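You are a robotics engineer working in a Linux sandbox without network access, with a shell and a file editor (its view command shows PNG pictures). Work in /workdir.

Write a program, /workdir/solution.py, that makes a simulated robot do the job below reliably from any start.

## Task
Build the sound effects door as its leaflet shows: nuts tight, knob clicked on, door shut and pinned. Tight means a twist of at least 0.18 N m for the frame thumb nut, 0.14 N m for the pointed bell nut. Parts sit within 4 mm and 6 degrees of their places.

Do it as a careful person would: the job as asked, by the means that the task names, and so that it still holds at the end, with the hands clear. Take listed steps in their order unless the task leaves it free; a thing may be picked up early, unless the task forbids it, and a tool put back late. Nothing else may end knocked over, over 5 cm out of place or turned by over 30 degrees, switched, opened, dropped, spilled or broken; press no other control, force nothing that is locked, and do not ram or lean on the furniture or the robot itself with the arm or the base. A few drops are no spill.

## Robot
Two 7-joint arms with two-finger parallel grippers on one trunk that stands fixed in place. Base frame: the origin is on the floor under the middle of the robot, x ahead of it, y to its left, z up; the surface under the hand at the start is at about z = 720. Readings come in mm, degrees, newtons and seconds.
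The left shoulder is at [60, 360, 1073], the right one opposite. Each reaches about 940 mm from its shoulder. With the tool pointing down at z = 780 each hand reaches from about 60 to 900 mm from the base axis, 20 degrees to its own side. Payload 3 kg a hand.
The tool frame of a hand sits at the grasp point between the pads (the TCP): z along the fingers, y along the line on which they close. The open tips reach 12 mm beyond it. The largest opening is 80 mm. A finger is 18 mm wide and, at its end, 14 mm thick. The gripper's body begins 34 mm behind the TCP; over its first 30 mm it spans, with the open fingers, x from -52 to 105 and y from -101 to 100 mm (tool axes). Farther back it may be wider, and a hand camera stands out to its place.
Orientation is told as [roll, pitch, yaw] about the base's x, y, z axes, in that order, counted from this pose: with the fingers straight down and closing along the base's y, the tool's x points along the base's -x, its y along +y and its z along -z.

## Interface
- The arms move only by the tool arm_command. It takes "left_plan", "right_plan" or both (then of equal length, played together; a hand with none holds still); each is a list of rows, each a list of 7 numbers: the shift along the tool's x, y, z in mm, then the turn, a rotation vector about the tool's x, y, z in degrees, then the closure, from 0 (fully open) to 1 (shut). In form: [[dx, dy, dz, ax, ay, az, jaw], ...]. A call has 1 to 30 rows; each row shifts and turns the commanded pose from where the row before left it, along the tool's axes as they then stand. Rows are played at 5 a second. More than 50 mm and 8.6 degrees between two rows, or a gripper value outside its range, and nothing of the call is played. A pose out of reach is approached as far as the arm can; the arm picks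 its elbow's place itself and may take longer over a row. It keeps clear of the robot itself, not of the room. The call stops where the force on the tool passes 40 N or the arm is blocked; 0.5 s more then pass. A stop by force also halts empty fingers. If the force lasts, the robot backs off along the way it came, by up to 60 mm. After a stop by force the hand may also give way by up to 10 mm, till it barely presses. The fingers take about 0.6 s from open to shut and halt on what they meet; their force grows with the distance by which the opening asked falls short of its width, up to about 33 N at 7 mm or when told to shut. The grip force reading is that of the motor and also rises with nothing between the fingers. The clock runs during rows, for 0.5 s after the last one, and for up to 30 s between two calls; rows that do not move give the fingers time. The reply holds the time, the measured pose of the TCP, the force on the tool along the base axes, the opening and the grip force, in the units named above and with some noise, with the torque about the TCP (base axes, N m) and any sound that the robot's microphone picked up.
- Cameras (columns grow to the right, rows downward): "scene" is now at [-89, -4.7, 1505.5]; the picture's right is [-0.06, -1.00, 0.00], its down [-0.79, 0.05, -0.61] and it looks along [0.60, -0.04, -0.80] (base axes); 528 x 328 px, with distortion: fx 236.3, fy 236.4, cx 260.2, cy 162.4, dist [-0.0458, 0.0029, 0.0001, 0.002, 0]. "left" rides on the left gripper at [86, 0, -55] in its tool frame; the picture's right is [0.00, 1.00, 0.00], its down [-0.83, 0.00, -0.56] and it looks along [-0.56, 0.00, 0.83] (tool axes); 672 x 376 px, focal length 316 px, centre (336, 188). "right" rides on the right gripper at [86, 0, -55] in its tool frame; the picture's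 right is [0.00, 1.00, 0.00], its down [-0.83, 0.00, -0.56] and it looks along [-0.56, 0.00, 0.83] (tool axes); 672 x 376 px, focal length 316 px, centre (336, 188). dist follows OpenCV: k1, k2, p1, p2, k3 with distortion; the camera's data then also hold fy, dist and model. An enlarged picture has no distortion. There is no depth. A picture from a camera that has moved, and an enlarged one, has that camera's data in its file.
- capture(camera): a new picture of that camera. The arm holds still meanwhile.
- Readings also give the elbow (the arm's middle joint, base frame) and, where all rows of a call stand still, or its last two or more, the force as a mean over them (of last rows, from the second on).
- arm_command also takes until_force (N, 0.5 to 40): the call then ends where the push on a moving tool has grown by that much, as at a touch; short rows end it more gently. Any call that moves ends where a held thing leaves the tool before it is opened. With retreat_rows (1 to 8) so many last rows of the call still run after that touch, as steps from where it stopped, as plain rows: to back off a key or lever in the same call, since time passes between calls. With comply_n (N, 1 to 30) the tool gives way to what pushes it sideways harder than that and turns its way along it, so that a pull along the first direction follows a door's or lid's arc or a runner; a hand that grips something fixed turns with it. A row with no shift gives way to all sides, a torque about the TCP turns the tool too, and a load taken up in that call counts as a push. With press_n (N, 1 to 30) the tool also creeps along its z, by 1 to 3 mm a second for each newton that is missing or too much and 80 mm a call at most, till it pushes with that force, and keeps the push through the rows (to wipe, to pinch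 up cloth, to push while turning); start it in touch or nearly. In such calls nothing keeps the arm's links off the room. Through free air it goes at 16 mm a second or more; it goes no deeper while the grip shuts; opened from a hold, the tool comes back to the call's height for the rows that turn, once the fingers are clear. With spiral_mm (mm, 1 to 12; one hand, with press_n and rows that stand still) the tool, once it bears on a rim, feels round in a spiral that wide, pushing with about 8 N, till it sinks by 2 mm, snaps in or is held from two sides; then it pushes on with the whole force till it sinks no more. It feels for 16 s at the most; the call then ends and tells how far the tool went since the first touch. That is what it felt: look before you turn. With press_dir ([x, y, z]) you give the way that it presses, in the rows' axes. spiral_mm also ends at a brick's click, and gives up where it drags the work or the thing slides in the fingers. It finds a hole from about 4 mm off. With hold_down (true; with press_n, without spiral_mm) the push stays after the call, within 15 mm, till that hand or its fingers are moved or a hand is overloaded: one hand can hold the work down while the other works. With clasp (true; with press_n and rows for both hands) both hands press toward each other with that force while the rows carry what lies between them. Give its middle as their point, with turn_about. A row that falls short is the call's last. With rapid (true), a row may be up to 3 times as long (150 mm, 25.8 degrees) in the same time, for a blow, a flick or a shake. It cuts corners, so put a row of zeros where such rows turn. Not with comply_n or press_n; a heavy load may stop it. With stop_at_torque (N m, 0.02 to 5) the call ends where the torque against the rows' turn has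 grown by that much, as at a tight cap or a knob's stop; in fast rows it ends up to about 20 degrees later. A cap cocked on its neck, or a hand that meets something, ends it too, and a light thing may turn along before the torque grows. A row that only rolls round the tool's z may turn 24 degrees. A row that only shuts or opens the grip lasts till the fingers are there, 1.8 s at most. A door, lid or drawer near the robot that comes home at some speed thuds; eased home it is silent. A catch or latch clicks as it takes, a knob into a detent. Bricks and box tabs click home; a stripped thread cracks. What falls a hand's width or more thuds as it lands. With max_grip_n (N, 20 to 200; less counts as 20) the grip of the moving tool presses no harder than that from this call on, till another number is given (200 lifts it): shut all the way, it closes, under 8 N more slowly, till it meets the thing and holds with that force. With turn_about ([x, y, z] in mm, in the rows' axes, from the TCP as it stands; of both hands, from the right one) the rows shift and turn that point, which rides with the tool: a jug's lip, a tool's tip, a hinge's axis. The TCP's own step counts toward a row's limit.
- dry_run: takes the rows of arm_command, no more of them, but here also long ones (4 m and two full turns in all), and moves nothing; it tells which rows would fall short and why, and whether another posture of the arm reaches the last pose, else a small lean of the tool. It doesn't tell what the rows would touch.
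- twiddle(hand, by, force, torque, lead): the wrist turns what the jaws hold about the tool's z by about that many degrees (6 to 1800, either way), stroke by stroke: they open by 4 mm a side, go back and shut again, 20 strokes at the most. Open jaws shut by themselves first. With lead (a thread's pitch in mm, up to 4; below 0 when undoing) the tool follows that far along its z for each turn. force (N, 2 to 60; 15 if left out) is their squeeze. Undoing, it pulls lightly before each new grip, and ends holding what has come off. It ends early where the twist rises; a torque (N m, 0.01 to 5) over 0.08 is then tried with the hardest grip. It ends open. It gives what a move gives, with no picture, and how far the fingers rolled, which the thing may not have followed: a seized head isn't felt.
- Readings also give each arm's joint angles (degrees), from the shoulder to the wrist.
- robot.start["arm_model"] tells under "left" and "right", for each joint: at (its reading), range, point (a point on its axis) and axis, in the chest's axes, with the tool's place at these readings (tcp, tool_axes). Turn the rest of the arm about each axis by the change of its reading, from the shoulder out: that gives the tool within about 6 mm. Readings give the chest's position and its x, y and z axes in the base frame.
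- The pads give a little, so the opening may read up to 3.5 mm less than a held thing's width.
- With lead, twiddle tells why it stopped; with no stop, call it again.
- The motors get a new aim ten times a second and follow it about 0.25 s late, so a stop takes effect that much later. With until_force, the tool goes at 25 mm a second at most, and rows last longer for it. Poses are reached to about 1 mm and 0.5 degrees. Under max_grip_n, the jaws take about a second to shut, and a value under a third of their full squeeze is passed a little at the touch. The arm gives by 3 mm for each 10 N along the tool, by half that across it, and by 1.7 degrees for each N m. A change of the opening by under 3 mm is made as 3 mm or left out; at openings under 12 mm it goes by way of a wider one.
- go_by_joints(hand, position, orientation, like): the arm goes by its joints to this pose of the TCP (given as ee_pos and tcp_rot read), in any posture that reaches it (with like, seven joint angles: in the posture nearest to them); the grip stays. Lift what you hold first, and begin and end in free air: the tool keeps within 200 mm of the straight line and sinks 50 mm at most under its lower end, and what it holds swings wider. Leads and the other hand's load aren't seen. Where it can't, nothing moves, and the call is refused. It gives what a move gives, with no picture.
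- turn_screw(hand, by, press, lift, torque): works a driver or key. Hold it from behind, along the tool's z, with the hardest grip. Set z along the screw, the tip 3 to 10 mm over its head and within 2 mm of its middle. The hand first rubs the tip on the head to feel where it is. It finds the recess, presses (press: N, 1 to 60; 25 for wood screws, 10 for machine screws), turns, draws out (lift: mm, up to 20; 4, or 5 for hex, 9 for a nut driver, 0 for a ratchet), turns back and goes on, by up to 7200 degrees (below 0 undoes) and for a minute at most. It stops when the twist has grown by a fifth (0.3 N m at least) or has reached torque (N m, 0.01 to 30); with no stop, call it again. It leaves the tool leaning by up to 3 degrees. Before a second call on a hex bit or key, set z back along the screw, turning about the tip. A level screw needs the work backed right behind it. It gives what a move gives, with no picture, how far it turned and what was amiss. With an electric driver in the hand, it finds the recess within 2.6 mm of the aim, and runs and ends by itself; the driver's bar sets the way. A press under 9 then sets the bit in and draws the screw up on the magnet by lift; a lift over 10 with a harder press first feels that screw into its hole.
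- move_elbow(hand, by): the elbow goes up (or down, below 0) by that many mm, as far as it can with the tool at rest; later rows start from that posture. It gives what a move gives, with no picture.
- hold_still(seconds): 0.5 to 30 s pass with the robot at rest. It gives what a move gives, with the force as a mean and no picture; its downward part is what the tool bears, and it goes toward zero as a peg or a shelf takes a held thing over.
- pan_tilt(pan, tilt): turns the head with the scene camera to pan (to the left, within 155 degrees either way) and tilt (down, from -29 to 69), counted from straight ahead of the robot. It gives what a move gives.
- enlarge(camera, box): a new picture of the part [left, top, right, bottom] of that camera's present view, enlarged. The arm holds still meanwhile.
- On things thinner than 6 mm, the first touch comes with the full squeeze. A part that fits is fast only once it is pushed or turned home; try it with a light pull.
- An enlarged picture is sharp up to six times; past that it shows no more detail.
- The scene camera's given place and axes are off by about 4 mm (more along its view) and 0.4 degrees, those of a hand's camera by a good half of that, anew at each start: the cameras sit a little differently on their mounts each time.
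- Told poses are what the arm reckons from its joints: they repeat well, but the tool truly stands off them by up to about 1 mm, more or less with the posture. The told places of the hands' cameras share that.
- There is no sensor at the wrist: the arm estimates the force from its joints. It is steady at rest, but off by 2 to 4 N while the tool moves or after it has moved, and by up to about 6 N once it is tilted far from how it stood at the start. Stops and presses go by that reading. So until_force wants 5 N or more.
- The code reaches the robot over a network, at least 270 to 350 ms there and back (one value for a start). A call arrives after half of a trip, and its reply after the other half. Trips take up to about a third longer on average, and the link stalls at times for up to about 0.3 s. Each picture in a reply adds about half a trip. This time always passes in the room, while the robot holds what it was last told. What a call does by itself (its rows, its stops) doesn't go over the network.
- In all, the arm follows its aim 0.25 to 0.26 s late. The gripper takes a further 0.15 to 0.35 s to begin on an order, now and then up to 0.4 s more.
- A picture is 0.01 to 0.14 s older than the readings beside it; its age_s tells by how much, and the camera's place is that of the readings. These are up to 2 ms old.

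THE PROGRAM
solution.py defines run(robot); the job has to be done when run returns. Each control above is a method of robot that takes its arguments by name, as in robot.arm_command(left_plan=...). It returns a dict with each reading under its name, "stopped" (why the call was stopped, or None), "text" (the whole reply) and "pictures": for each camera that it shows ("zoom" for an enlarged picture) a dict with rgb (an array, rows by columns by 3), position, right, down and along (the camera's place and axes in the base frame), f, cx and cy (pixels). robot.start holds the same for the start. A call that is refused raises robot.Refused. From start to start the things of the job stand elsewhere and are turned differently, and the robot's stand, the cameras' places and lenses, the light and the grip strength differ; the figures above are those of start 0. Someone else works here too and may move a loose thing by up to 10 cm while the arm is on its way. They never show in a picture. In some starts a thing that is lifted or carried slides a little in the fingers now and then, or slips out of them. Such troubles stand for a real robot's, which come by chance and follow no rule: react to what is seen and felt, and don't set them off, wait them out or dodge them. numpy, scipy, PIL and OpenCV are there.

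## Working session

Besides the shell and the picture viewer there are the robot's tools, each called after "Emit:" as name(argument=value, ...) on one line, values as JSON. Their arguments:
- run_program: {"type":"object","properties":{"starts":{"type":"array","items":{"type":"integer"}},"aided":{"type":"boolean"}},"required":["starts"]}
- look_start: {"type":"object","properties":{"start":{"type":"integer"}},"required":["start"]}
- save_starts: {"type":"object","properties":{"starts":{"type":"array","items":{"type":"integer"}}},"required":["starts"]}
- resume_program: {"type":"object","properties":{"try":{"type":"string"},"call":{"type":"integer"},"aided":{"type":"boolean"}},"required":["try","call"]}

Start 0 reads:
clock: 0.0
left_ee_pos: [598.4, 248.9, 973.7]
left_tcp_rot: [0.0, 0.1, 0.1]
left_ft_force: [0.0, 0.0, 0.0]
left_ft_torque: [0.0, 0.0, 0.0]
left_grip_width: 80.0
left_grip_force: 0.1
left_joint angles: [6.4, 7.2, 5.4, 124.8, -0.8, 48.2, 12.3]
left_elbow: [180.0, 339.0, 1376.0]
right_ee_pos: [574.9, -292.3, 1025.1]
right_tcp_rot: [0.0, 0.0, 0.0]
right_ft_force: [0.0, 0.0, 0.0]
right_ft_torque: [0.0, 0.0, 0.0]
right_grip_width: 80.0
right_grip_force: 0.1
right_joint angles: [4.7, -1.9, 2.7, 127.9, 0.1, 53.9, 7.4]
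right_elbow: [131.9, -350.1, 1392.0]
chest position: [-0.2, 0.1, 1073.0]
chest axes: [[1.0, 0.0, 0.0], [0.0, 1.0, 0.0], [0.0, 0.0, 1.0]]
head pan, tilt: [-3.5, 52.7]
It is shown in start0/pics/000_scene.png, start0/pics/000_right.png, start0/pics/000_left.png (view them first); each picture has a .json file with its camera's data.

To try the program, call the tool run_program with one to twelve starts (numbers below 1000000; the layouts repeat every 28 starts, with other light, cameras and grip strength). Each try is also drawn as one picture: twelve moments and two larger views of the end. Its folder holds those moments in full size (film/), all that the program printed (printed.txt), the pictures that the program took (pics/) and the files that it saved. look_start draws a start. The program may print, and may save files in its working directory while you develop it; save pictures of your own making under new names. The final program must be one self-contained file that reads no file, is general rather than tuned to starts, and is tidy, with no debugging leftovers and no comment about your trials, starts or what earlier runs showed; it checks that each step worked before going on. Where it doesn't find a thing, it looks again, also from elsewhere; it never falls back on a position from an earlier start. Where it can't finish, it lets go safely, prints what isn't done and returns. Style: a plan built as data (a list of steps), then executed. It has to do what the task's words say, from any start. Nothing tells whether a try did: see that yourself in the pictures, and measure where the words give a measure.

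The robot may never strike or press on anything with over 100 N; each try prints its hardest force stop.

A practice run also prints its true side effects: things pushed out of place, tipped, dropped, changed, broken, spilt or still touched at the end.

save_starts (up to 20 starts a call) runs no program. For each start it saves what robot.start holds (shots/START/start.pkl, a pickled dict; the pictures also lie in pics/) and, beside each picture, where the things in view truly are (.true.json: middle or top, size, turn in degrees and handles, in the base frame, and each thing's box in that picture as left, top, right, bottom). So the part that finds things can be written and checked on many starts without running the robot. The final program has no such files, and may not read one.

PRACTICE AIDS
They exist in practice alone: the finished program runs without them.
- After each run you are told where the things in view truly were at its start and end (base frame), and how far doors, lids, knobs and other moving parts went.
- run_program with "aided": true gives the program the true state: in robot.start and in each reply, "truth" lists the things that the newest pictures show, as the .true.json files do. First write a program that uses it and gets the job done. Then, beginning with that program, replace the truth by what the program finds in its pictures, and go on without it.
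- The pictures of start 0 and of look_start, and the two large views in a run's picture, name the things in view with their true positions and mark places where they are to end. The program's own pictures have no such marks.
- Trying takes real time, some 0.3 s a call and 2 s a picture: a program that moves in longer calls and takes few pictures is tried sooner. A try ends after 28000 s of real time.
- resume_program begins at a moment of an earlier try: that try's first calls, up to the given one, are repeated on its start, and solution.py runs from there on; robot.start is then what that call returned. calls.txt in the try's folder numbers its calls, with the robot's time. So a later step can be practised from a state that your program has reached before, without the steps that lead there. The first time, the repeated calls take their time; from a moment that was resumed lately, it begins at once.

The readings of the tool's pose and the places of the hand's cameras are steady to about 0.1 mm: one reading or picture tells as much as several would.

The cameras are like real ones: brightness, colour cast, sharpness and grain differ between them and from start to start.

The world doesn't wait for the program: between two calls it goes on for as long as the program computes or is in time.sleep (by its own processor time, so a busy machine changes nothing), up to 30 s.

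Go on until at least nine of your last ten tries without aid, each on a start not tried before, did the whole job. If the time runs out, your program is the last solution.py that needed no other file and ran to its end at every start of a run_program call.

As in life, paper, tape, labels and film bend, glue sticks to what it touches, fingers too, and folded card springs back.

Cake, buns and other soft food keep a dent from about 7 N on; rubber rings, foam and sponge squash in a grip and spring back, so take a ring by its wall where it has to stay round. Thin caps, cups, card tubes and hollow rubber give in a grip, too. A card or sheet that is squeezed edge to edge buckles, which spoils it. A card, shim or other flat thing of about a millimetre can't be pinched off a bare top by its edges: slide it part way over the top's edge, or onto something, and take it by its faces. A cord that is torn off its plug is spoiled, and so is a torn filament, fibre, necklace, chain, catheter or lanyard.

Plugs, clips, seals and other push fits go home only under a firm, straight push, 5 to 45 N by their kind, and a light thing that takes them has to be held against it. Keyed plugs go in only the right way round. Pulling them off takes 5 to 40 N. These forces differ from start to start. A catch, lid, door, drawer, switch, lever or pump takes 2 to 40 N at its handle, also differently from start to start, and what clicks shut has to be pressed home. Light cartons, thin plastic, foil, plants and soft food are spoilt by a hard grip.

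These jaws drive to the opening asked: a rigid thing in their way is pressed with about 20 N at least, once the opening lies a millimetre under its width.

```bash
cd /workdir; ls -laR . | head -50; cat start0/pics/*.json
```

```text
.:
total 16
drwxr-xr-x  4 agent agent 4096 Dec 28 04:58 .
drwxr-xr-x 22 root  root  4096 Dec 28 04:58 ..
drwxr-xr-x  2 agent agent 4096 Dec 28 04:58 pics
drwxr-xr-x  3 agent agent 4096 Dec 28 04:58 start0

./pics:
total 8
drwxr-xr-x 2 agent agent 4096 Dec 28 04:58 .
drwxr-xr-x 4 agent agent 4096 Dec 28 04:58 ..

./start0:
total 12
drwxr-xr-x 3 agent agent 4096 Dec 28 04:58 .
drwxr-xr-x 4 agent agent 4096 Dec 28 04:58 ..
drwxr-xr-x 2 agent agent 4096 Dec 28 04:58 pics

./start0/pics:
total 1044
drwxr-xr-x 2 agent agent   4096 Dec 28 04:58 .
drwxr-xr-x 3 agent agent   4096 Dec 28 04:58 ..
-rw-r--r-- 1 agent agent    192 Jan  1  1970 000_left.json
-rw-r--r-- 1 agent agent 382330 Jan  1  1970 000_left.png
-rw-r--r-- 1 agent agent    195 Jan  1  1970 000_right.json
-rw-r--r-- 1 agent agent 392291 Jan  1  1970 000_right.png
-rw-r--r-- 1 agent agent    273 Jan  1  1970 000_scene.json
-rw-r--r-- 1 agent agent 267218 Jan  1  1970 000_scene.png
{"position": [513.1, 248.8, 1028.5], "right": [-0.0014, 1.0, -0.0003], "down": [0.829, 0.0013, 0.5592], "along": [0.5592, 0.0005, -0.829], "f": 315.5, "cx": 336.0, "cy": 188.0, "age_s": 0.104}{"position": [488.4, -291.7, 1078.9], "right": [-0.0011, 1.0, -0.0001], "down": [0.8277, 0.0009, 0.5612], "along": [0.5612, 0.0006, -0.8277], "f": 315.5, "cx": 336.0, "cy": 188.0, "age_s": 0.098}{"position": [-89.0, -4.7, 1505.5], "right": [-0.0619, -0.9981, 0.0], "down": [-0.7943, 0.0492, -0.6055], "along": [0.6043, -0.0375, -0.7959], "f": 236.3, "cx": 260.2, "cy": 162.4, "fy": 236.4, "dist": [-0.0458, 0.0029, 0.0001, 0.002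, 0], "model": "radial", "age_s": 0.086}
```

View /workdir/start0/pics/000_scene.png

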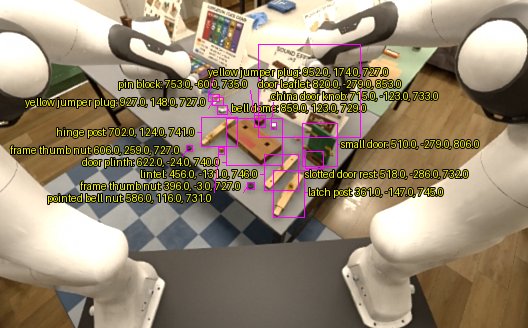

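View /workdir/start0/pics/000_right.png

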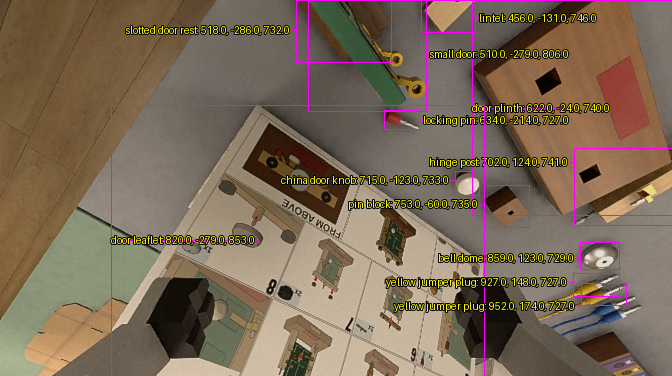

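View /workdir/start0/pics/000_left.png

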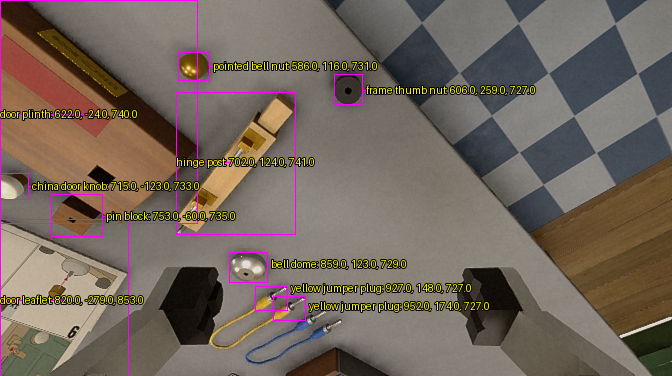

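Emit:
save_starts(starts=[0,1,2,3,4,5,6,7,8,9,10,11,12,13])

```text
shots/0: start.pkl, pics/000_scene.true.json, pics/000_right.true.json, pics/000_left.true.json
shots/1: start.pkl, pics/000_scene.true.json, pics/000_right.true.json, pics/000_left.true.json
shots/2: start.pkl, pics/000_scene.true.json, pics/000_right.true.json, pics/000_left.true.json
shots/3: start.pkl, pics/000_scene.true.json, pics/000_right.true.json, pics/000_left.true.json
shots/4: start.pkl, pics/000_scene.true.json, pics/000_right.true.json, pics/000_left.true.json
shots/5: start.pkl, pics/000_scene.true.json, pics/000_right.true.json, pics/000_left.true.json
shots/6: start.pkl, pics/000_scene.true.json, pics/000_right.true.json, pics/000_left.true.json
shots/7: start.pkl, pics/000_scene.true.json, pics/000_right.true.json, pics/000_left.true.json
shots/8: start.pkl, pics/000_scene.true.json, pics/000_right.true.json, pics/000_left.true.json
shots/9: start.pkl, pics/000_scene.true.json, pics/000_right.true.json, pics/000_left.true.json
shots/10: start.pkl, pics/000_scene.true.json, pics/000_right.true.json, pics/000_left.true.json
shots/11: start.pkl, pics/000_scene.true.json, pics/000_right.true.json, pics/000_left.true.json
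shots/12: start.pkl, pics/000_scene.true.json, pics/000_right.true.json, pics/000_left.true.json
shots/13: start.pkl, pics/000_scene.true.json, pics/000_right.true.json, pics/000_left.true.json
```

```bash
cd /workdir; nproc; free -g; python3 -c "import cv2, numpy, scipy, PIL, sys; print(cv2.__version__, numpy.__version__, scipy.__version__, PIL.__version__, sys.version)"; pip list 2>/dev/null | head -60
```

```text
2
               total        used        free      shared  buff/cache   available
Mem:               3           0           3           0           0           3
Swap:              0           0           0
4.12.0 2.3.5 1.16.1 12.3.0 3.13.15 (main, Aug  5 2026, 12:25:43) [GCC 15.3.0]
```

Emit:
save_starts(starts=[14,15,16,17,18,19,20,21,22,23,24,25,26,27])

```text
shots/14: start.pkl, pics/000_scene.true.json, pics/000_right.true.json, pics/000_left.true.json
shots/15: start.pkl, pics/000_scene.true.json, pics/000_right.true.json, pics/000_left.true.json
shots/16: start.pkl, pics/000_scene.true.json, pics/000_right.true.json, pics/000_left.true.json
shots/17: start.pkl, pics/000_scene.true.json, pics/000_right.true.json, pics/000_left.true.json
shots/18: start.pkl, pics/000_scene.true.json, pics/000_right.true.json, pics/000_left.true.json
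shots/19: start.pkl, pics/000_scene.true.json, pics/000_right.true.json, pics/000_left.true.json
shots/20: start.pkl, pics/000_scene.true.json, pics/000_right.true.json, pics/000_left.true.json
shots/21: start.pkl, pics/000_scene.true.json, pics/000_right.true.json, pics/000_left.true.json
shots/22: start.pkl, pics/000_scene.true.json, pics/000_right.true.json, pics/000_left.true.json
shots/23: start.pkl, pics/000_scene.true.json, pics/000_right.true.json, pics/000_left.true.json
shots/24: start.pkl, pics/000_scene.true.json, pics/000_right.true.json, pics/000_left.true.json
shots/25: start.pkl, pics/000_scene.true.json, pics/000_right.true.json, pics/000_left.true.json
shots/26: start.pkl, pics/000_scene.true.json, pics/000_right.true.json, pics/000_left.true.json
shots/27: start.pkl, pics/000_scene.true.json, pics/000_right.true.json, pics/000_left.true.json
```

```bash
cd /workdir; ls -R shots/0; cat shots/0/pics/000_scene.true.json; echo; python3 -c "
import pickle
d=pickle.load(open('shots/0/start.pkl','rb'))
for k,v in d.items():
    if k=='pictures':
        for c,p in v.items(): print(c,{a:(b if a!='rgb' else b.shape) for a,b in p.items()})
    else: print(k,':',v)
"
```

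```text
shots/0:
pics
start.pkl

shots/0/pics:
000_left.json
000_left.png
000_left.true.json
000_right.json
000_right.png
000_right.true.json
000_scene.json
000_scene.png
000_scene.true.json
{"time_s": 0.0, "things": [{"name": "door plinth", "centre": [622.0, -24.0, 740.0], "size": [230.0, 125.0, 40.0], "yaw": -140.0, "tilt": 0, "foot_top_z": [720.0, 760.0], "box": [226, 118, 282, 165]}, {"name": "hinge post", "centre": [702.0, 124.0, 741.0], "size": [28.0, 42.0, 227.0], "yaw": -131.0, "tilt": 90, "foot_top_z": [720.0, 761.0], "box": [201, 117, 237, 146]}, {"name": "latch post", "centre": [361.0, -147.0, 745.0], "size": [37.0, 50.0, 227.0], "yaw": -125.0, "tilt": 90, "foot_top_z": [720.0, 770.0], "box": [273, 170, 304, 217]}, {"name": "small door", "centre": [510.0, -279.0, 806.0], "size": [144.0, 157.0, 34.0], "yaw": -141.0, "tilt": 90, "foot_top_z": [728.0, 885.0], "box": [302, 123, 337, 166]}, {"name": "lintel", "centre": [456.0, -131.0, 746.0], "size": [196.0, 28.0, 53.0], "yaw": -43.0, "tilt": 0, "foot_top_z": [720.0, 773.0], "box": [264, 154, 298, 190]}, {"name": "bell dome", "centre": [859.0, 123.0, 729.0], "size": [50.0, 50.0, 18.0], "yaw": -77.0, "tilt": 0, "foot_top_z": [720.0, 738.0], "box": [217, 105, 227, 114]}, {"name": "locking pin", "centre": [634.0, -214.0, 727.0], "size": [14.0, 14.0, 42.0], "yaw": -21.0, "tilt": 90, "foot_top_z": [720.0, 734.0]}, {"name": "china door knob", "centre": [715.0, -123.0, 733.0], "size": [27.0, 27.0, 27.0], "yaw": -101.0, "tilt": 0, "foot_top_z": [720.0, 747.0], "box": [271, 122, 276, 129]}, {"name": "frame thumb nut", "centre": [606.0, 259.0, 727.0], "size": [26.0, 25.0, 15.0], "yaw": -39.0, "tilt": 0, "foot_top_z": [720.0, 735.0], "box": [186, 145, 192, 151]}, {"name": "frame thumb nut", "centre": [396.0, -3.0, 727.0], "size":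 [26.0, 25.0, 15.0], "yaw": 85.0, "tilt": 0, "foot_top_z": [720.0, 735.0], "box": [247, 182, 254, 189]}, {"name": "pointed bell nut", "centre": [586.0, 116.0, 731.0], "size": [22.0, 22.0, 23.0], "yaw": -70.0, "tilt": 0, "foot_top_z": [720.0, 743.0], "box": [218, 147, 224, 154]}, {"name": "slotted door rest", "centre": [518.0, -286.0, 732.0], "size": [80.0, 60.0, 24.0], "yaw": -141.0, "tilt": 0, "foot_top_z": [720.0, 744.0], "box": [305, 151, 323, 168]}, {"name": "door leaflet", "centre": [820.0, -279.0, 853.0], "size": [420.0, 193.0, 265.0], "yaw": -129.0, "tilt": 0, "foot_top_z": [720.0, 985.0], "box": [258, 44, 360, 137]}, {"name": "pin block", "centre": [753.0, -60.0, 735.0], "size": [36.0, 36.0, 30.0], "yaw": -135.0, "tilt": 0, "foot_top_z": [720.0, 750.0], "box": [254, 115, 265, 127]}, {"name": "yellow jumper plug", "centre": [927.0, 148.0, 727.0], "size": [13.0, 13.0, 71.0], "yaw": -135.0, "tilt": 90, "foot_top_z": [720.0, 733.0], "box": [212, 97, 223, 105]}, {"name": "yellow jumper plug", "centre": [952.0, 174.0, 727.0], "size": [13.0, 13.0, 71.0], "yaw": -135.0, "tilt": 90, "foot_top_z": [720.0, 733.0], "box": [208, 94, 219, 101]}]}
stopped : None
text : clock: 0.0
left_ee_pos: [598.4, 248.9, 973.7]
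left_tcp_rot: [0.0, 0.1, 0.1]
left_ft_force: [0.0, 0.0, 0.0]
left_ft_torque: [0.0, 0.0, 0.0]
left_grip_width: 80.0
left_grip_force: 0.1
left_joint angles: [6.4, 7.2, 5.4, 124.8, -0.8, 48.2, 12.3]
left_elbow: [180.0, 339.0, 1376.0]
right_ee_pos: [574.9, -292.3, 1025.1]
right_tcp_rot: [0.0, 0.0, 0.0]
right_ft_force: [0.0, 0.0, 0.0]
right_ft_torque: [0.0, 0.0, 0.0]
right_grip_width: 80.0
right_grip_force: 0.1
right_joint angles: [4.7, -1.9, 2.7, 127.9, 0.1, 53.9, 7.4]
right_elbow: [131.9, -350.1, 1392.0]
chest position: [-0.2, 0.1, 1073.0]
chest axes: [[1.0, 0.0, 0.0], [0.0, 1.0, 0.0], [0.0, 0.0, 1.0]]
head pan, tilt: [-3.5, 52.7]
clock : 0.0
left_ee_pos : [598.4, 248.9, 973.7]
left_tcp_rot : [0.0, 0.1, 0.1]
left_ft_force : [0.0, 0.0, 0.0]
left_ft_torque : [0.0, 0.0, 0.0]
left_grip_width : 80.0
left_grip_force : 0.1
left_joint angles : [6.4, 7.2, 5.4, 124.8, -0.8, 48.2, 12.3]
left_elbow : [180.0, 339.0, 1376.0]
right_ee_pos : [574.9, -292.3, 1025.1]
right_tcp_rot : [0.0, 0.0, 0.0]
right_ft_force : [0.0, 0.0, 0.0]
right_ft_torque : [0.0, 0.0, 0.0]
right_grip_width : 80.0
right_grip_force : 0.1
right_joint angles : [4.7, -1.9, 2.7, 127.9, 0.1, 53.9, 7.4]
right_elbow : [131.9, -350.1, 1392.0]
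chest position : [-0.2, 0.1, 1073.0]
chest axes : [[1.0, 0.0, 0.0], [0.0, 1.0, 0.0], [0.0, 0.0, 1.0]]
head pan, tilt : [-3.5, 52.7]
scene {'position': array([ -89. ,   -4.7, 1505.5]), 'right': array([-0.0619, -0.9981,  0.    ]), 'down': array([-0.7943,  0.0492, -0.6055]), 'along': array([ 0.6043, -0.0375, -0.7959]), 'f': 236.3, 'cx': 260.2, 'cy': 162.4, 'fy': 236.4, 'dist': array([-0.0458,  0.0029,  0.0001,  0.002 ,  0.    ]), 'model': 'radial', 'age_s': 0.086, 'rgb': (328, 528, 3)}
right {'position': array([ 488.4, -291.7, 1078.9]), 'right': array([-1.1e-03,  1.0e+00, -1.0e-04]), 'down': array([0.8277, 0.0009, 0.5612]), 'along': array([ 5.612e-01,  6.000e-04, -8.277e-01]), 'f': 315.5, 'cx': 336.0, 'cy': 188.0, 'age_s': 0.098, 'rgb': (376, 672, 3)}
left {'position': array([ 513.1,  248.8, 1028.5]), 'right': array([-1.4e-03,  1.0e+00, -3.0e-04]), 'down': array([0.829 , 0.0013, 0.5592]), 'along': array([ 5.592e-01,  5.000e-04, -8.290e-01]), 'f': 315.5, 'cx': 336.0, 'cy': 188.0, 'age_s': 0.104, 'rgb': (376, 672, 3)}
arm_model : {'left': {'at': [6.37, 7.22, 5.35, 124.77, -0.84, 48.18, 12.3], 'range': [[-164.0, 164.0], [-99.0, 99.0], [-164.0, 164.0], [6.0, 174.0], [-164.0, 164.0], [-33.0, 179.0], [-209.0, 119.0]], 'point': [[60.0, 360.0, 0.0], [60.0, 360.0, 0.0], [99.5, 355.6, 313.5], [179.6, 338.9, 303.2], [512.8, 267.7, 107.8], [512.8, 267.7, 107.8], [598.5, 249.0, 0.6]], 'axis': [[0.0, 0.0, -1.0], [0.111, 0.9938, 0.0], [-0.1249, 0.0139, -0.9921], [0.2024, 0.9792, -0.0117], [-0.7267, 0.1582, 0.6685], [0.212, 0.9773, -0.0008], [0.0025, 0.0003, 1.0]], 'slides': [False, False, False, False, False, False, False], 'tcp': [598.3, 249.0, -99.4], 'tool_axes': [[-1.0, -0.001, 0.0025], [-0.001, 1.0, -0.0003], [-0.0025, -0.0003, -1.0]]}, 'right': {'at': [4.72, -1.86, 2.73, 127.92, 0.12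, 53.92, 7.36], 'range': [[-164.0, 164.0], [-99.0, 99.0], [-164.0, 164.0], [6.0, 174.0], [-164.0, 164.0], [-33.0, 179.0], [-209.0, 119.0]], 'point': [[60.0, -360.0, 0.0], [60.0, -360.0, 0.0], [49.8, -360.8, 315.8], [131.6, -350.1, 318.5], [487.5, -303.9, 159.1], [487.5, -303.9, 159.1], [574.8, -292.5, 52.1]], 'axis': [[0.0, 0.0, 1.0], [-0.0822, 0.9966, 0.0], [-0.0323, -0.0027, 0.9995], [-0.1296, 0.9916, -0.0015], [0.8016, 0.1039, -0.5887], [-0.1284, 0.9917, 0.0001], [0.0002, 0.0001, -1.0]], 'slides': [False, False, False, False, False, False, False], 'tcp': [574.9, -292.5, -47.9], 'tool_axes': [[-1.0, -0.0003, -0.0002], [-0.0003, 1.0, 0.0001], [0.0002, 0.0001, -1.0]]}}
```

```bash
cd /workdir; mkdir -p v; python3 -c "
import pickle, numpy as np, cv2
for g in range(0,28,6):
    ims=[]
    for s in range(g,min(g+6,28)):
        d=pickle.load(open(f'shots/{s}/start.pkl','rb'))
        im=d['pictures']['scene']['rgb'][:,:,::-1].copy()
        im=cv2.resize(im[10:250,84:444],None,fx=2,fy=2,interpolation=cv2.INTER_CUBIC)
        cv2.putText(im,str(s),(5,25),0,1,(0,0,255),2)
        ims.append(im)
    while len(ims)<6: ims.append(ims[0]*0)
    cv2.imwrite(f'v/sc{g}.png',np.vstack([np.hstack(ims[i:i+2]) for i in (0,2,4)]))
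"
python3 - <<'E'
import json,glob
for s in range(28):
    T={}
    for c in ['scene','left','right']:
        for t in json.load(open(f'/workdir/shots/{s}/pics/000_{c}.true.json'))['things']:
            T[(t['name'],tuple(t['centre']))]=t
    print(s)
    if s<6:
      for t in sorted(T.values(),key=lambda t:t['name']): print('   ',t['name'],t['centre'],t['size'],t['yaw'],t['tilt'],t['foot_top_z'],{k:v for k,v in t.items() if k not in ('name','centre','size','yaw','tilt','foot_top_z','box')})
E
```

```text
0
    bell dome [859.0, 123.0, 729.0] [50.0, 50.0, 18.0] -77.0 0 [720.0, 738.0] {}
    china door knob [715.0, -123.0, 733.0] [27.0, 27.0, 27.0] -101.0 0 [720.0, 747.0] {}
    door leaflet [820.0, -279.0, 853.0] [420.0, 193.0, 265.0] -129.0 0 [720.0, 985.0] {}
    door plinth [622.0, -24.0, 740.0] [230.0, 125.0, 40.0] -140.0 0 [720.0, 760.0] {}
    frame thumb nut [606.0, 259.0, 727.0] [26.0, 25.0, 15.0] -39.0 0 [720.0, 735.0] {}
    frame thumb nut [396.0, -3.0, 727.0] [26.0, 25.0, 15.0] 85.0 0 [720.0, 735.0] {}
    hinge post [702.0, 124.0, 741.0] [28.0, 42.0, 227.0] -131.0 90 [720.0, 761.0] {}
    latch post [361.0, -147.0, 745.0] [37.0, 50.0, 227.0] -125.0 90 [720.0, 770.0] {}
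    lintel [456.0, -131.0, 746.0] [196.0, 28.0, 53.0] -43.0 0 [720.0, 773.0] {}
    locking pin [634.0, -214.0, 727.0] [14.0, 14.0, 42.0] -21.0 90 [720.0, 734.0] {}
    pin block [753.0, -60.0, 735.0] [36.0, 36.0, 30.0] -135.0 0 [720.0, 750.0] {}
    pointed bell nut [586.0, 116.0, 731.0] [22.0, 22.0, 23.0] -70.0 0 [720.0, 743.0] {}
    slotted door rest [518.0, -286.0, 732.0] [80.0, 60.0, 24.0] -141.0 0 [720.0, 744.0] {}
    small door [510.0, -279.0, 806.0] [144.0, 157.0, 34.0] -141.0 90 [728.0, 885.0] {}
    yellow jumper plug [927.0, 148.0, 727.0] [13.0, 13.0, 71.0] -135.0 90 [720.0, 733.0] {}
    yellow jumper plug [952.0, 174.0, 727.0] [13.0, 13.0, 71.0] -135.0 90 [720.0, 733.0] {}
1
    bell dome [885.0, 297.0, 729.0] [50.0, 50.0, 18.0] 46.0 0 [720.0, 738.0] {}
    china door knob [941.0, 389.0, 733.0] [27.0, 27.0, 27.0] -36.0 0 [720.0, 747.0] {}
    door plinth [669.0, 280.0, 740.0] [230.0, 125.0, 40.0] 48.0 0 [720.0, 760.0] {}
    frame thumb nut [579.0, 335.0, 727.0] [26.0, 25.0, 15.0] -129.0 0 [720.0, 735.0] {}
    frame thumb nut [723.0, 181.0, 727.0] [26.0, 25.0, 15.0] -19.0 0 [720.0, 735.0] {}
    hinge post [745.0, 464.0, 741.0] [28.0, 42.0, 227.0] -131.0 90 [720.0, 761.0] {}
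    latch post [462.0, 130.0, 745.0] [37.0, 50.0, 227.0] -138.0 90 [720.0, 770.0] {}
    lintel [527.0, 159.0, 746.0] [196.0, 28.0, 53.0] -45.0 0 [720.0, 773.0] {}
    locking pin [523.0, 273.0, 727.0] [14.0, 14.0, 42.0] -70.0 90 [720.0, 734.0] {}
    pointed bell nut [356.0, 104.0, 731.0] [22.0, 22.0, 23.0] -42.0 0 [720.0, 743.0] {}
    slotted door rest [578.0, 3.0, 732.0] [80.0, 60.0, 24.0] -134.0 0 [720.0, 744.0] {}
    small door [569.0, 9.0, 806.0] [144.0, 157.0, 34.0] -134.0 90 [728.0, 885.0] {}
2
    bell dome [660.0, 386.0, 729.0] [50.0, 50.0, 18.0] 117.0 0 [720.0, 738.0] {}
    china door knob [861.0, 417.0, 733.0] [27.0, 27.0, 27.0] -129.0 0 [720.0, 747.0] {}
    door leaflet [851.0, -121.0, 853.0] [420.0, 193.0, 265.0] -129.0 0 [720.0, 985.0] {}
    door plinth [676.0, 172.0, 740.0] [230.0, 125.0, 40.0] -139.0 0 [720.0, 760.0] {}
    frame thumb nut [607.0, 272.0, 727.0] [26.0, 25.0, 15.0] -147.0 0 [720.0, 735.0] {}
    frame thumb nut [516.0, 188.0, 727.0] [26.0, 25.0, 15.0] 16.0 0 [720.0, 735.0] {}
    hinge post [818.0, 292.0, 741.0] [28.0, 42.0, 227.0] -136.0 90 [720.0, 761.0] {}
    latch post [471.0, 48.0, 745.0] [37.0, 50.0, 227.0] -141.0 90 [720.0, 770.0] {}
    lintel [520.0, 107.0, 746.0] [196.0, 28.0, 53.0] -47.0 0 [720.0, 773.0] {}
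    locking pin [749.0, 460.0, 727.0] [14.0, 14.0, 42.0] 83.0 90 [720.0, 734.0] {}
    pointed bell nut [413.0, 16.0, 731.0] [22.0, 22.0, 23.0] -113.0 0 [720.0, 743.0] {}
    slotted door rest [700.0, -27.0, 732.0] [80.0, 60.0, 24.0] -120.0 0 [720.0, 744.0] {}
    small door [690.0, -22.0, 806.0] [144.0, 157.0, 34.0] -120.0 90 [728.0, 885.0] {}
3
    bell dome [857.0, 386.0, 729.0] [50.0, 50.0, 18.0] 61.0 0 [720.0, 738.0] {}
    china door knob [452.0, 196.0, 733.0] [27.0, 27.0, 27.0] 75.0 0 [720.0, 747.0] {}
    door leaflet [857.0, -128.0, 853.0] [420.0, 193.0, 265.0] -141.0 0 [720.0, 985.0] {}
    door plinth [608.0, 166.0, 740.0] [230.0, 125.0, 40.0] -139.0 0 [720.0, 760.0] {}
    frame thumb nut [563.0, 293.0, 727.0] [26.0, 25.0, 15.0] 149.0 0 [720.0, 735.0] {}
    frame thumb nut [760.0, 22.0, 727.0] [26.0, 25.0, 15.0] 25.0 0 [720.0, 735.0] {}
    hinge post [772.0, 263.0, 741.0] [28.0, 42.0, 227.0] -128.0 90 [720.0, 761.0] {}
    latch post [435.0, 28.0, 745.0] [37.0, 50.0, 227.0] -139.0 90 [720.0, 770.0] {}
    lintel [493.0, 57.0, 746.0] [196.0, 28.0, 53.0] -47.0 0 [720.0, 773.0] {}
    locking pin [723.0, 90.0, 727.0] [14.0, 14.0, 42.0] -149.0 90 [720.0, 734.0] {}
    pointed bell nut [468.0, 258.0, 731.0] [22.0, 22.0, 23.0] -147.0 0 [720.0, 743.0] {}
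    slotted door rest [600.0, -89.0, 732.0] [80.0, 60.0, 24.0] -131.0 0 [720.0, 744.0] {}
    small door [591.0, -83.0, 806.0] [144.0, 157.0, 34.0] -131.0 90 [728.0, 885.0] {}
4
    bell dome [768.0, 114.0, 729.0] [50.0, 50.0, 18.0] -109.0 0 [720.0, 738.0] {}
    china door knob [658.0, 318.0, 733.0] [27.0, 27.0, 27.0] 137.0 0 [720.0, 747.0] {}
    door plinth [672.0, 184.0, 740.0] [230.0, 125.0, 40.0] -135.0 0 [720.0, 760.0] {}
    frame thumb nut [773.0, 398.0, 727.0] [26.0, 25.0, 15.0] 159.0 0 [720.0, 735.0] {}
    frame thumb nut [610.0, 358.0, 727.0] [26.0, 25.0, 15.0] -38.0 0 [720.0, 735.0] {}
    hinge post [769.0, 331.0, 741.0] [28.0, 42.0, 227.0] -134.0 90 [720.0, 761.0] {}
    latch post [422.0, 57.0, 745.0] [37.0, 50.0, 227.0] -140.0 90 [720.0, 770.0] {}
    lintel [461.0, 151.0, 746.0] [196.0, 28.0, 53.0] -55.0 0 [720.0, 773.0] {}
    locking pin [910.0, 258.0, 727.0] [14.0, 14.0, 42.0] -161.0 90 [720.0, 734.0] {}
    pointed bell nut [643.0, 432.0, 731.0] [22.0, 22.0, 23.0] 158.0 0 [720.0, 743.0] {}
    slotted door rest [661.0, -6.0, 732.0] [80.0, 60.0, 24.0] -149.0 0 [720.0, 744.0] {}
    small door [654.0, 3.0, 806.0] [144.0, 157.0, 34.0] -149.0 90 [728.0, 885.0] {}
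5
    bell dome [818.0, 335.0, 729.0] [50.0, 50.0, 18.0] 37.0 0 [720.0, 738.0] {}
    china door knob [389.0, 197.0, 733.0] [27.0, 27.0, 27.0] 59.0 0 [720.0, 747.0] {}
    door leaflet [866.0, -79.0, 853.0] [420.0, 193.0, 265.0] -123.0 0 [720.0, 985.0] {}
    door plinth [621.0, 153.0, 740.0] [230.0, 125.0, 40.0] -142.0 0 [720.0, 760.0] {}
    frame thumb nut [612.0, 309.0, 727.0] [26.0, 25.0, 15.0] -79.0 0 [720.0, 735.0] {}
    frame thumb nut [500.0, 267.0, 727.0] [26.0, 25.0, 15.0] -30.0 0 [720.0, 735.0] {}
    hinge post [731.0, 311.0, 741.0] [28.0, 42.0, 227.0] -134.0 90 [720.0, 761.0] {}
    latch post [371.0, 22.0, 745.0] [37.0, 50.0, 227.0] -128.0 90 [720.0, 770.0] {}
    lintel [460.0, 59.0, 746.0] [196.0, 28.0, 53.0] 137.0 0 [720.0, 773.0] {}
    locking pin [739.0, 82.0, 727.0] [14.0, 14.0, 42.0] 109.0 90 [720.0, 734.0] {}
    pointed bell nut [661.0, 44.0, 731.0] [22.0, 22.0, 23.0] 126.0 0 [720.0, 743.0] {}
    slotted door rest [590.0, -72.0, 732.0] [80.0, 60.0, 24.0] -136.0 0 [720.0, 744.0] {}
    small door [582.0, -65.0, 806.0] [144.0, 157.0, 34.0] -136.0 90 [728.0, 885.0] {}
6
7
8
9
10
11
12
13
14
15
16
17
18
19
20
21
22
23
24
25
26
27
```

View /workdir/v/sc0.png

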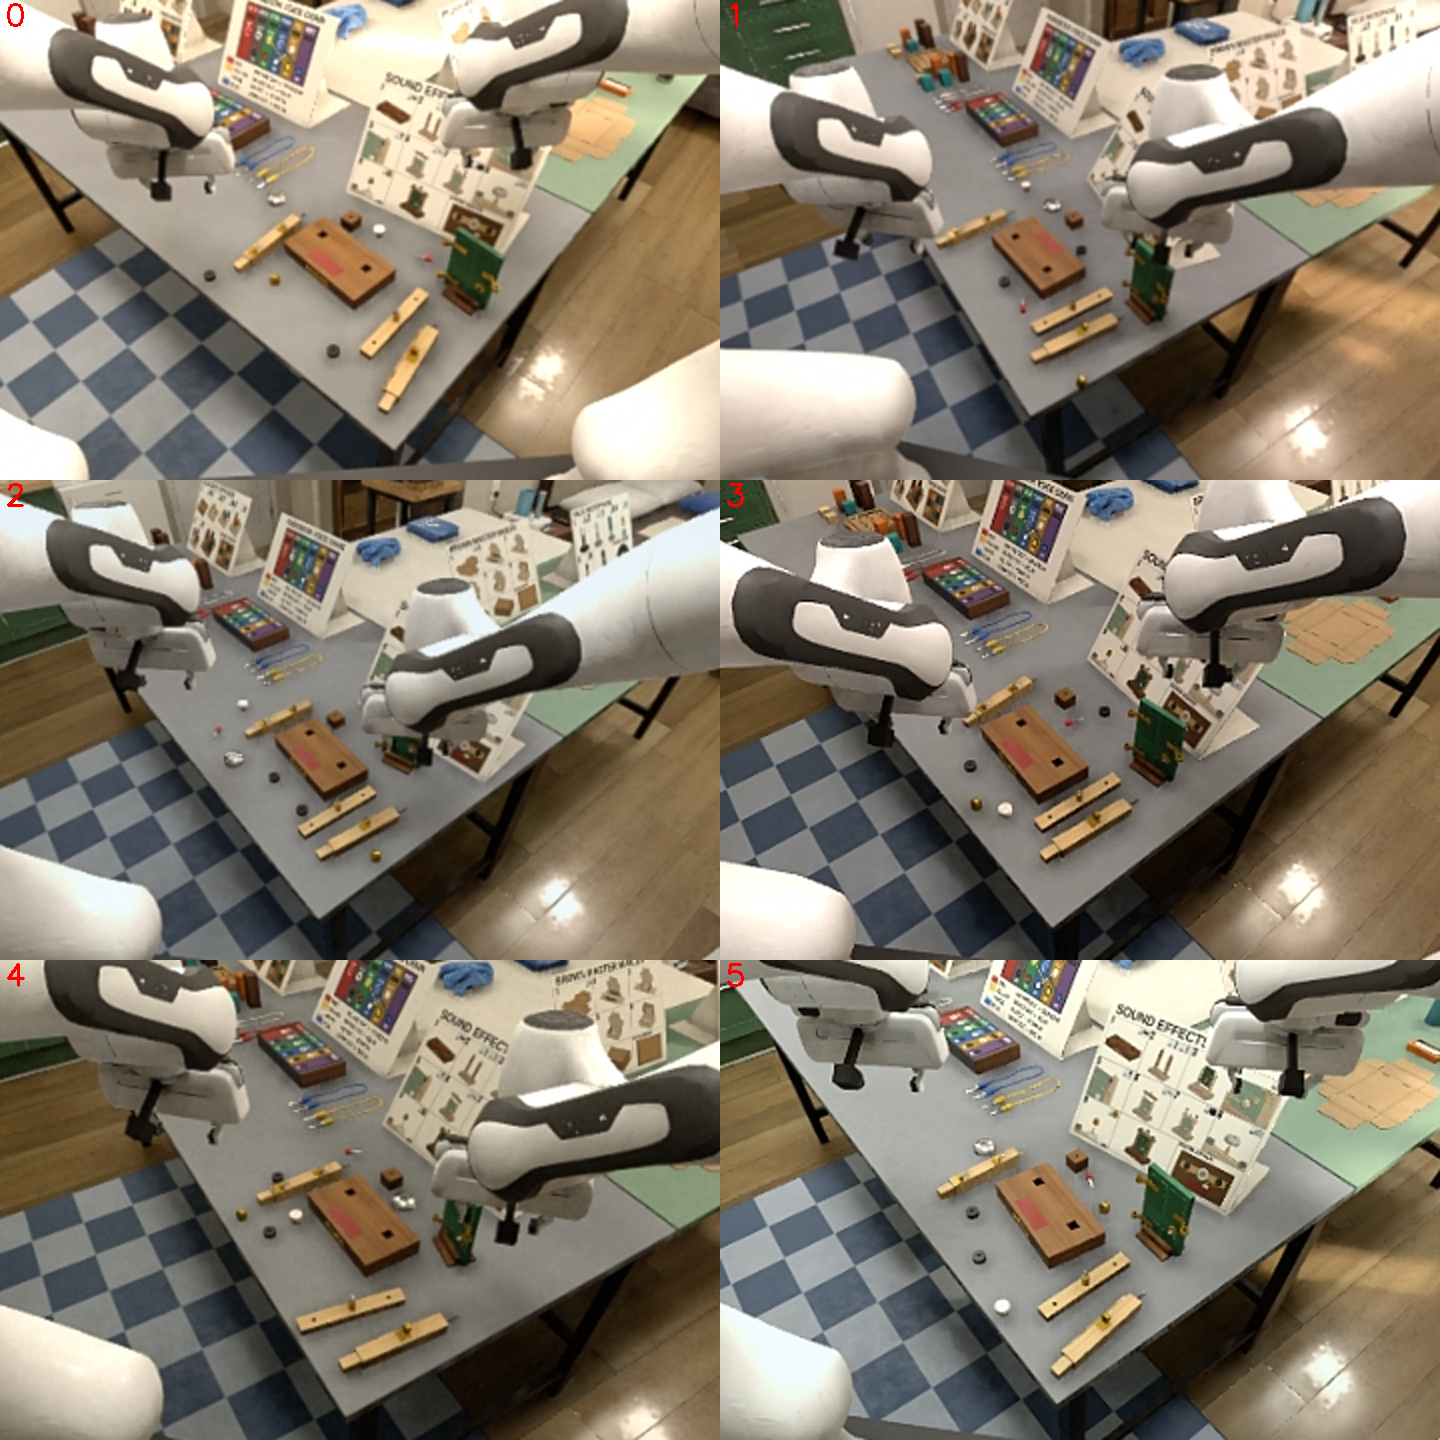

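```bash
cd /workdir; cat > truthtab.py <<'E'
import json,glob
import numpy as np
def things(s):
    T={}
    for c in ['scene','left','right']:
        for t in json.load(open(f'/workdir/shots/{s}/pics/000_{c}.true.json'))['things']:
            T[(t['name'],tuple(t['centre']))]=t
    return list(T.values())
if __name__=='__main__':
  names=['door plinth','hinge post','latch post','lintel','small door','slotted door rest','door leaflet','pin block']
  print('   '+' '.join(f'{n[:17]:>17}' for n in names))
  for s in range(28):
    T=things(s)
    row=[]
    for n in names:
        t=[t for t in T if t['name']==n]
        row.append('%5d,%5d,%5d'%(t[0]['centre'][0],t[0]['centre'][1],t[0]['yaw']) if t else ' '*17)
    print('%2d'%s,' '.join(row))
  names=['bell dome','china door knob','frame thumb nut','pointed bell nut','locking pin']
  for s in range(28):
    T=things(s)
    row=[]
    for n in names:
        for t in [t for t in T if t['name']==n]:
          row.append('%s %4d,%4d,%3d t%d'%(n[:5],*t['centre'],t['tilt']))
    print('%2d'%s,' | '.join(row))
  import collections
  print(collections.Counter((t['name'],tuple(t['size']),t['tilt'],tuple(t['foot_top_z'])) for s in range(28) for t in things(s)))
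E
python3 truthtab.py
```

```text
         door plinth        hinge post        latch post            lintel        small door slotted door rest      door leaflet         pin block
 0   622,  -24, -140   702,  124, -131   361, -147, -125   456, -131,  -43   510, -279, -141   518, -286, -141   820, -279, -129   753,  -60, -135
 1   669,  280,   48   745,  464, -131   462,  130, -138   527,  159,  -45   569,    9, -134   578,    3, -134                                    
 2   676,  172, -139   818,  292, -136   471,   48, -141   520,  107,  -47   690,  -22, -120   700,  -27, -120   851, -121, -129                  
 3   608,  166, -139   772,  263, -128   435,   28, -139   493,   57,  -47   591,  -83, -131   600,  -89, -131   857, -128, -141                  
 4   672,  184, -135   769,  331, -134   422,   57, -140   461,  151,  -55   654,    3, -149   661,   -6, -149                                    
 5   621,  153, -142   731,  311, -134   371,   22, -128   460,   59,  137   582,  -65, -136   590,  -72, -136   866,  -79, -123                  
 6   643,   84, -124   724,  227, -135   410,  -15, -134   476,    5,  -44   555, -173, -130   564, -178, -130   920, -115, -123   788,   46, -135
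 7   610,  106, -129   712,  230, -130   424,  -43, -139   481,  -17,  -43   597, -156, -118   608, -160, -118   897, -136, -130   788,   46, -135
 8   591, -337, -175   749, -287, -178   347, -262,  177   436, -226,  -94   421, -457, -177   423, -468, -177   629, -644, -176                  
 9   615,  107, -132   739,  263, -148   437,  -67, -147   505,  -18,  -40   593, -198, -129   602, -204, -129   911, -141, -130   788,   46, -135
10   574,    0, -124   700,  115, -141   369, -181, -126   445, -128,  -56   529, -283, -132   538, -289, -132   882, -235, -127   753,  -60, -135
11   642,  215, -132   707,  373, -139   428,  102, -130   489,  152,  -47   571,  -54, -124   581,  -59, -124                                    
12   738,   28, -137   890,  200, -118   506,  -54, -131   590,  -46,  -41   689, -209, -142   697, -216, -142                                    
13   605,  102, -156   698,  257, -133   385,  -38, -137   464,  -19,  -49   561, -169, -131   571, -175, -131   880, -157, -148   788,   46, -135
14   622,  147, -117   694,  306, -135   426,   23, -132   471,   56,  -46   578, -117, -147   585, -125, -147   931,  -39, -145                  
15   680,   40, -135   760,  192, -135   481, -120, -152   543,  -56,  -43   625, -225, -142   633, -233, -142   954,  -95, -145   824,   11, -135
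16   631,  137,   38   745,  288, -131   429,   -8, -152   491,   53,  -45   584,  -98, -118   594, -102, -118   857, -105, -143   788,  117, -135
17   641,   94, -131   713,  267, -145   422,  -37, -133   438,   41,  138   543, -165, -128   553, -171, -128                                    
18   625,  143, -123   757,  246, -139   429,   -2, -135   470,   54,  -49   559, -107, -144   567, -114, -144   821, -152, -135                  
19   660,  119, -130   810,  209, -138   452,  -36, -126   532,   26,  -48   590, -134, -132   599, -140, -132                                    
20   633,   -2, -132   779,   99, -125   457, -150, -134   520, -123,  -46   610, -263, -149   616, -272, -149                     788,  -25, -135
21   639,  163,  124   728,  369, -132   403,   73, -131   492,  124,  -49   554,  -34, -116   565,  -37, -116                                    
22   633,  104, -128   750,  261, -151   420,  -27, -133   506,  -11,  -36   575, -186, -134   584, -192, -134                     788,   46, -135
23   634,  101, -128   784,  169, -137   383,  -42, -118   487,  -14,  -44   580, -136, -143   588, -144, -143   830, -173, -143                  
24   591,  208, -136   668,  383, -134   409,   53, -136   436,  104,  -46   523,  -80, -149   530,  -89, -149   823,  -73, -140   753,  152, -135
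25   649,  155, -128   724,  298, -135   384,   19, -125   496,   27,  -41   609,  -62, -128   619,  -68, -128   826, -108, -128   788,  117, -135
26   616,  -34, -134   688,  171, -140   421, -212, -143   459, -104,  -39   570, -309, -140   579, -316, -140                     753,  -60, -135
27   635,   56,  135   792,  242, -143   448,  -22, -123   533,   13,  -40   601, -131, -125   611, -136, -125   945,  -35, -144   824,   81, -135
 0 bell   859, 123,729 t0 | china  715,-123,733 t0 | frame  606, 259,727 t0 | frame  396,  -3,727 t0 | point  586, 116,731 t0 | locki  634,-214,727 t90
 1 bell   885, 297,729 t0 | china  941, 389,733 t0 | frame  579, 335,727 t0 | frame  723, 181,727 t0 | point  356, 104,731 t0 | locki  523, 273,727 t90
 2 bell   660, 386,729 t0 | china  861, 417,733 t0 | frame  607, 272,727 t0 | frame  516, 188,727 t0 | point  413,  16,731 t0 | locki  749, 460,727 t90
 3 bell   857, 386,729 t0 | china  452, 196,733 t0 | frame  563, 293,727 t0 | frame  760,  22,727 t0 | point  468, 258,731 t0 | locki  723,  90,727 t90
 4 bell   768, 114,729 t0 | china  658, 318,733 t0 | frame  773, 398,727 t0 | frame  610, 358,727 t0 | point  643, 432,731 t0 | locki  910, 258,727 t90
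 5 bell   818, 335,729 t0 | china  389, 197,733 t0 | frame  612, 309,727 t0 | frame  500, 267,727 t0 | point  661,  44,731 t0 | locki  739,  82,727 t90
 6 bell   829, 247,729 t0 | china  563, 192,733 t0 | frame  524, 154,727 t0 | frame  369,-103,727 t0 | point  429, 118,731 t0 | locki  740, 332,727 t90
 7 bell   837, 286,729 t0 | china  527, 229,733 t0 | frame  823, 102,727 t0 | frame  443, 155,727 t0 | point  710, -91,731 t0 | locki  719, -22,727 t90
 8 bell   783,-458,729 t0 | china  525,-228,733 t0 | frame  826,-156,727 t0 | frame  544,-488,727 t0 | point  600,-159,731 t0 | locki  887,-480,727 t90
 9 bell   711, -22,729 t0 | china  578, 259,733 t0 | frame  506, 173,727 t0 | frame  531, 221,727 t0 | point  473,-213,731 t0 | locki  820, 117,727 t90
10 bell   804, 162,729 t0 | china  714,-169,733 t0 | frame  474, 133,727 t0 | frame  676, -65,727 t0 | point  551, 155,731 t0 | locki  792, -34,727 t90
11 bell   865, 378,729 t0 | china  705, 465,733 t0 | frame  502, 345,727 t0 | frame  736, 144,727 t0 | point  614, 341,731 t0 | locki  705, 529,727 t90
12 bell   841, -65,729 t0 | china  627, 155,733 t0 | frame  747, 273,727 t0 | frame  536,-169,727 t0 | point  658, 113,731 t0 | locki  590,  88,727 t90
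13 bell   851,  95,729 t0 | china  684, -56,733 t0 | frame  414, 120,727 t0 | frame  494, 219,727 t0 | point  723, -14,731 t0 | locki  808, 289,727 t90
14 bell   862, 195,729 t0 | china  502, 242,733 t0 | frame  560, 290,727 t0 | frame  827, 323,727 t0 | point  484,-114,731 t0 | locki  700,  19,727 t90
15 bell   777, 265,729 t0 | china  552, 185,733 t0 | frame  494, 105,727 t0 | frame  631, 229,727 t0 | point  610, 155,731 t0 | locki  537,  52,727 t90
16 bell   718,  17,729 t0 | china  879, 197,733 t0 | frame  573, 230,727 t0 | frame  578, 352,727 t0 | point  539, 307,731 t0 | locki  711, 399,727 t90
17 bell   854, 141,729 t0 | china  588, 247,733 t0 | frame  530, 179,727 t0 | frame  807, 292,727 t0 | point  714, -49,731 t0 | locki  686,-117,727 t90
18 bell   865, 364,729 t0 | china  726, 362,733 t0 | frame  453, 231,727 t0 | frame  667, -55,727 t0 | point  617, 392,731 t0 | locki  452, 160,727 t90
19 bell   772,  37,729 t0 | china  927, 265,733 t0 | frame  537, 214,727 t0 | frame  693, 305,727 t0 | point  737, -55,731 t0 | locki  702, -11,727 t90
20 bell   824, 244,729 t0 | china  641, 201,733 t0 | frame  327, -40,727 t0 | frame  544,  97,727 t0 | point  417,  10,731 t0 | locki  534, 163,727 t90
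21 bell   746, 249,729 t0 | china  478, 317,733 t0 | frame  567, 412,727 t0 | frame  722, 510,727 t0 | point  630, 401,731 t0 | locki  587, 351,727 t90
22 bell   899, 161,729 t0 | china  438, 126,733 t0 | frame  572, 214,727 t0 | frame  386, -74,727 t0 | point  700, -82,731 t0 | locki  753, -18,727 t90
23 bell   892, 169,729 t0 | china  606, 237,733 t0 | frame  496, 173,727 t0 | frame  445, 153,727 t0 | point  742,  28,731 t0 | locki  670, -83,727 t90
24 bell   616,  55,729 t0 | china  885, 212,733 t0 | frame  717, 418,727 t0 | frame  735, 208,727 t0 | point  481, 310,731 t0
25 bell   541, 270,729 t0 | china  837, 273,733 t0 | frame  410, 196,727 t0 | frame  547, 356,727 t0 | point  480, 175,731 t0 | locki  761,  57,727 t90
26 bell   712,-154,729 t0 | china  450, -12,733 t0 | frame  826,  56,727 t0 | frame  583, 109,727 t0 | point  483,  26,731 t0 | locki  563,-191,727 t90
27 bell   683, 219,729 t0 | china  533, 197,733 t0 | frame  906, 280,727 t0 | frame  452, 123,727 t0 | point  654, 315,731 t0 | locki  736, 184,727 t90
Counter({('frame thumb nut', (26.0, 25.0, 15.0), 0, (720.0, 735.0)): 56, ('door plinth', (230.0, 125.0, 40.0), 0, (720.0, 760.0)): 28, ('hinge post', (28.0, 42.0, 227.0), 90, (720.0, 761.0)): 28, ('latch post', (37.0, 50.0, 227.0), 90, (720.0, 770.0)): 28, ('small door', (144.0, 157.0, 34.0), 90, (728.0, 885.0)): 28, ('lintel', (196.0, 28.0, 53.0), 0, (720.0, 773.0)): 28, ('bell dome', (50.0, 50.0, 18.0), 0, (720.0, 738.0)): 28, ('china door knob', (27.0, 27.0, 27.0), 0, (720.0, 747.0)): 28, ('pointed bell nut', (22.0, 22.0, 23.0), 0, (720.0, 743.0)): 28, ('slotted door rest', (80.0, 60.0, 24.0), 0, (720.0, 744.0)): 28, ('locking pin', (14.0, 14.0, 42.0), 90, (720.0, 734.0)): 27, ('door leaflet', (420.0, 193.0, 265.0), 0, (720.0, 985.0)): 18, ('pin block',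 (36.0, 36.0, 30.0), 0, (720.0, 750.0)): 14, ('yellow jumper plug', (13.0, 13.0, 71.0), 90, (720.0, 733.0)): 3})
```

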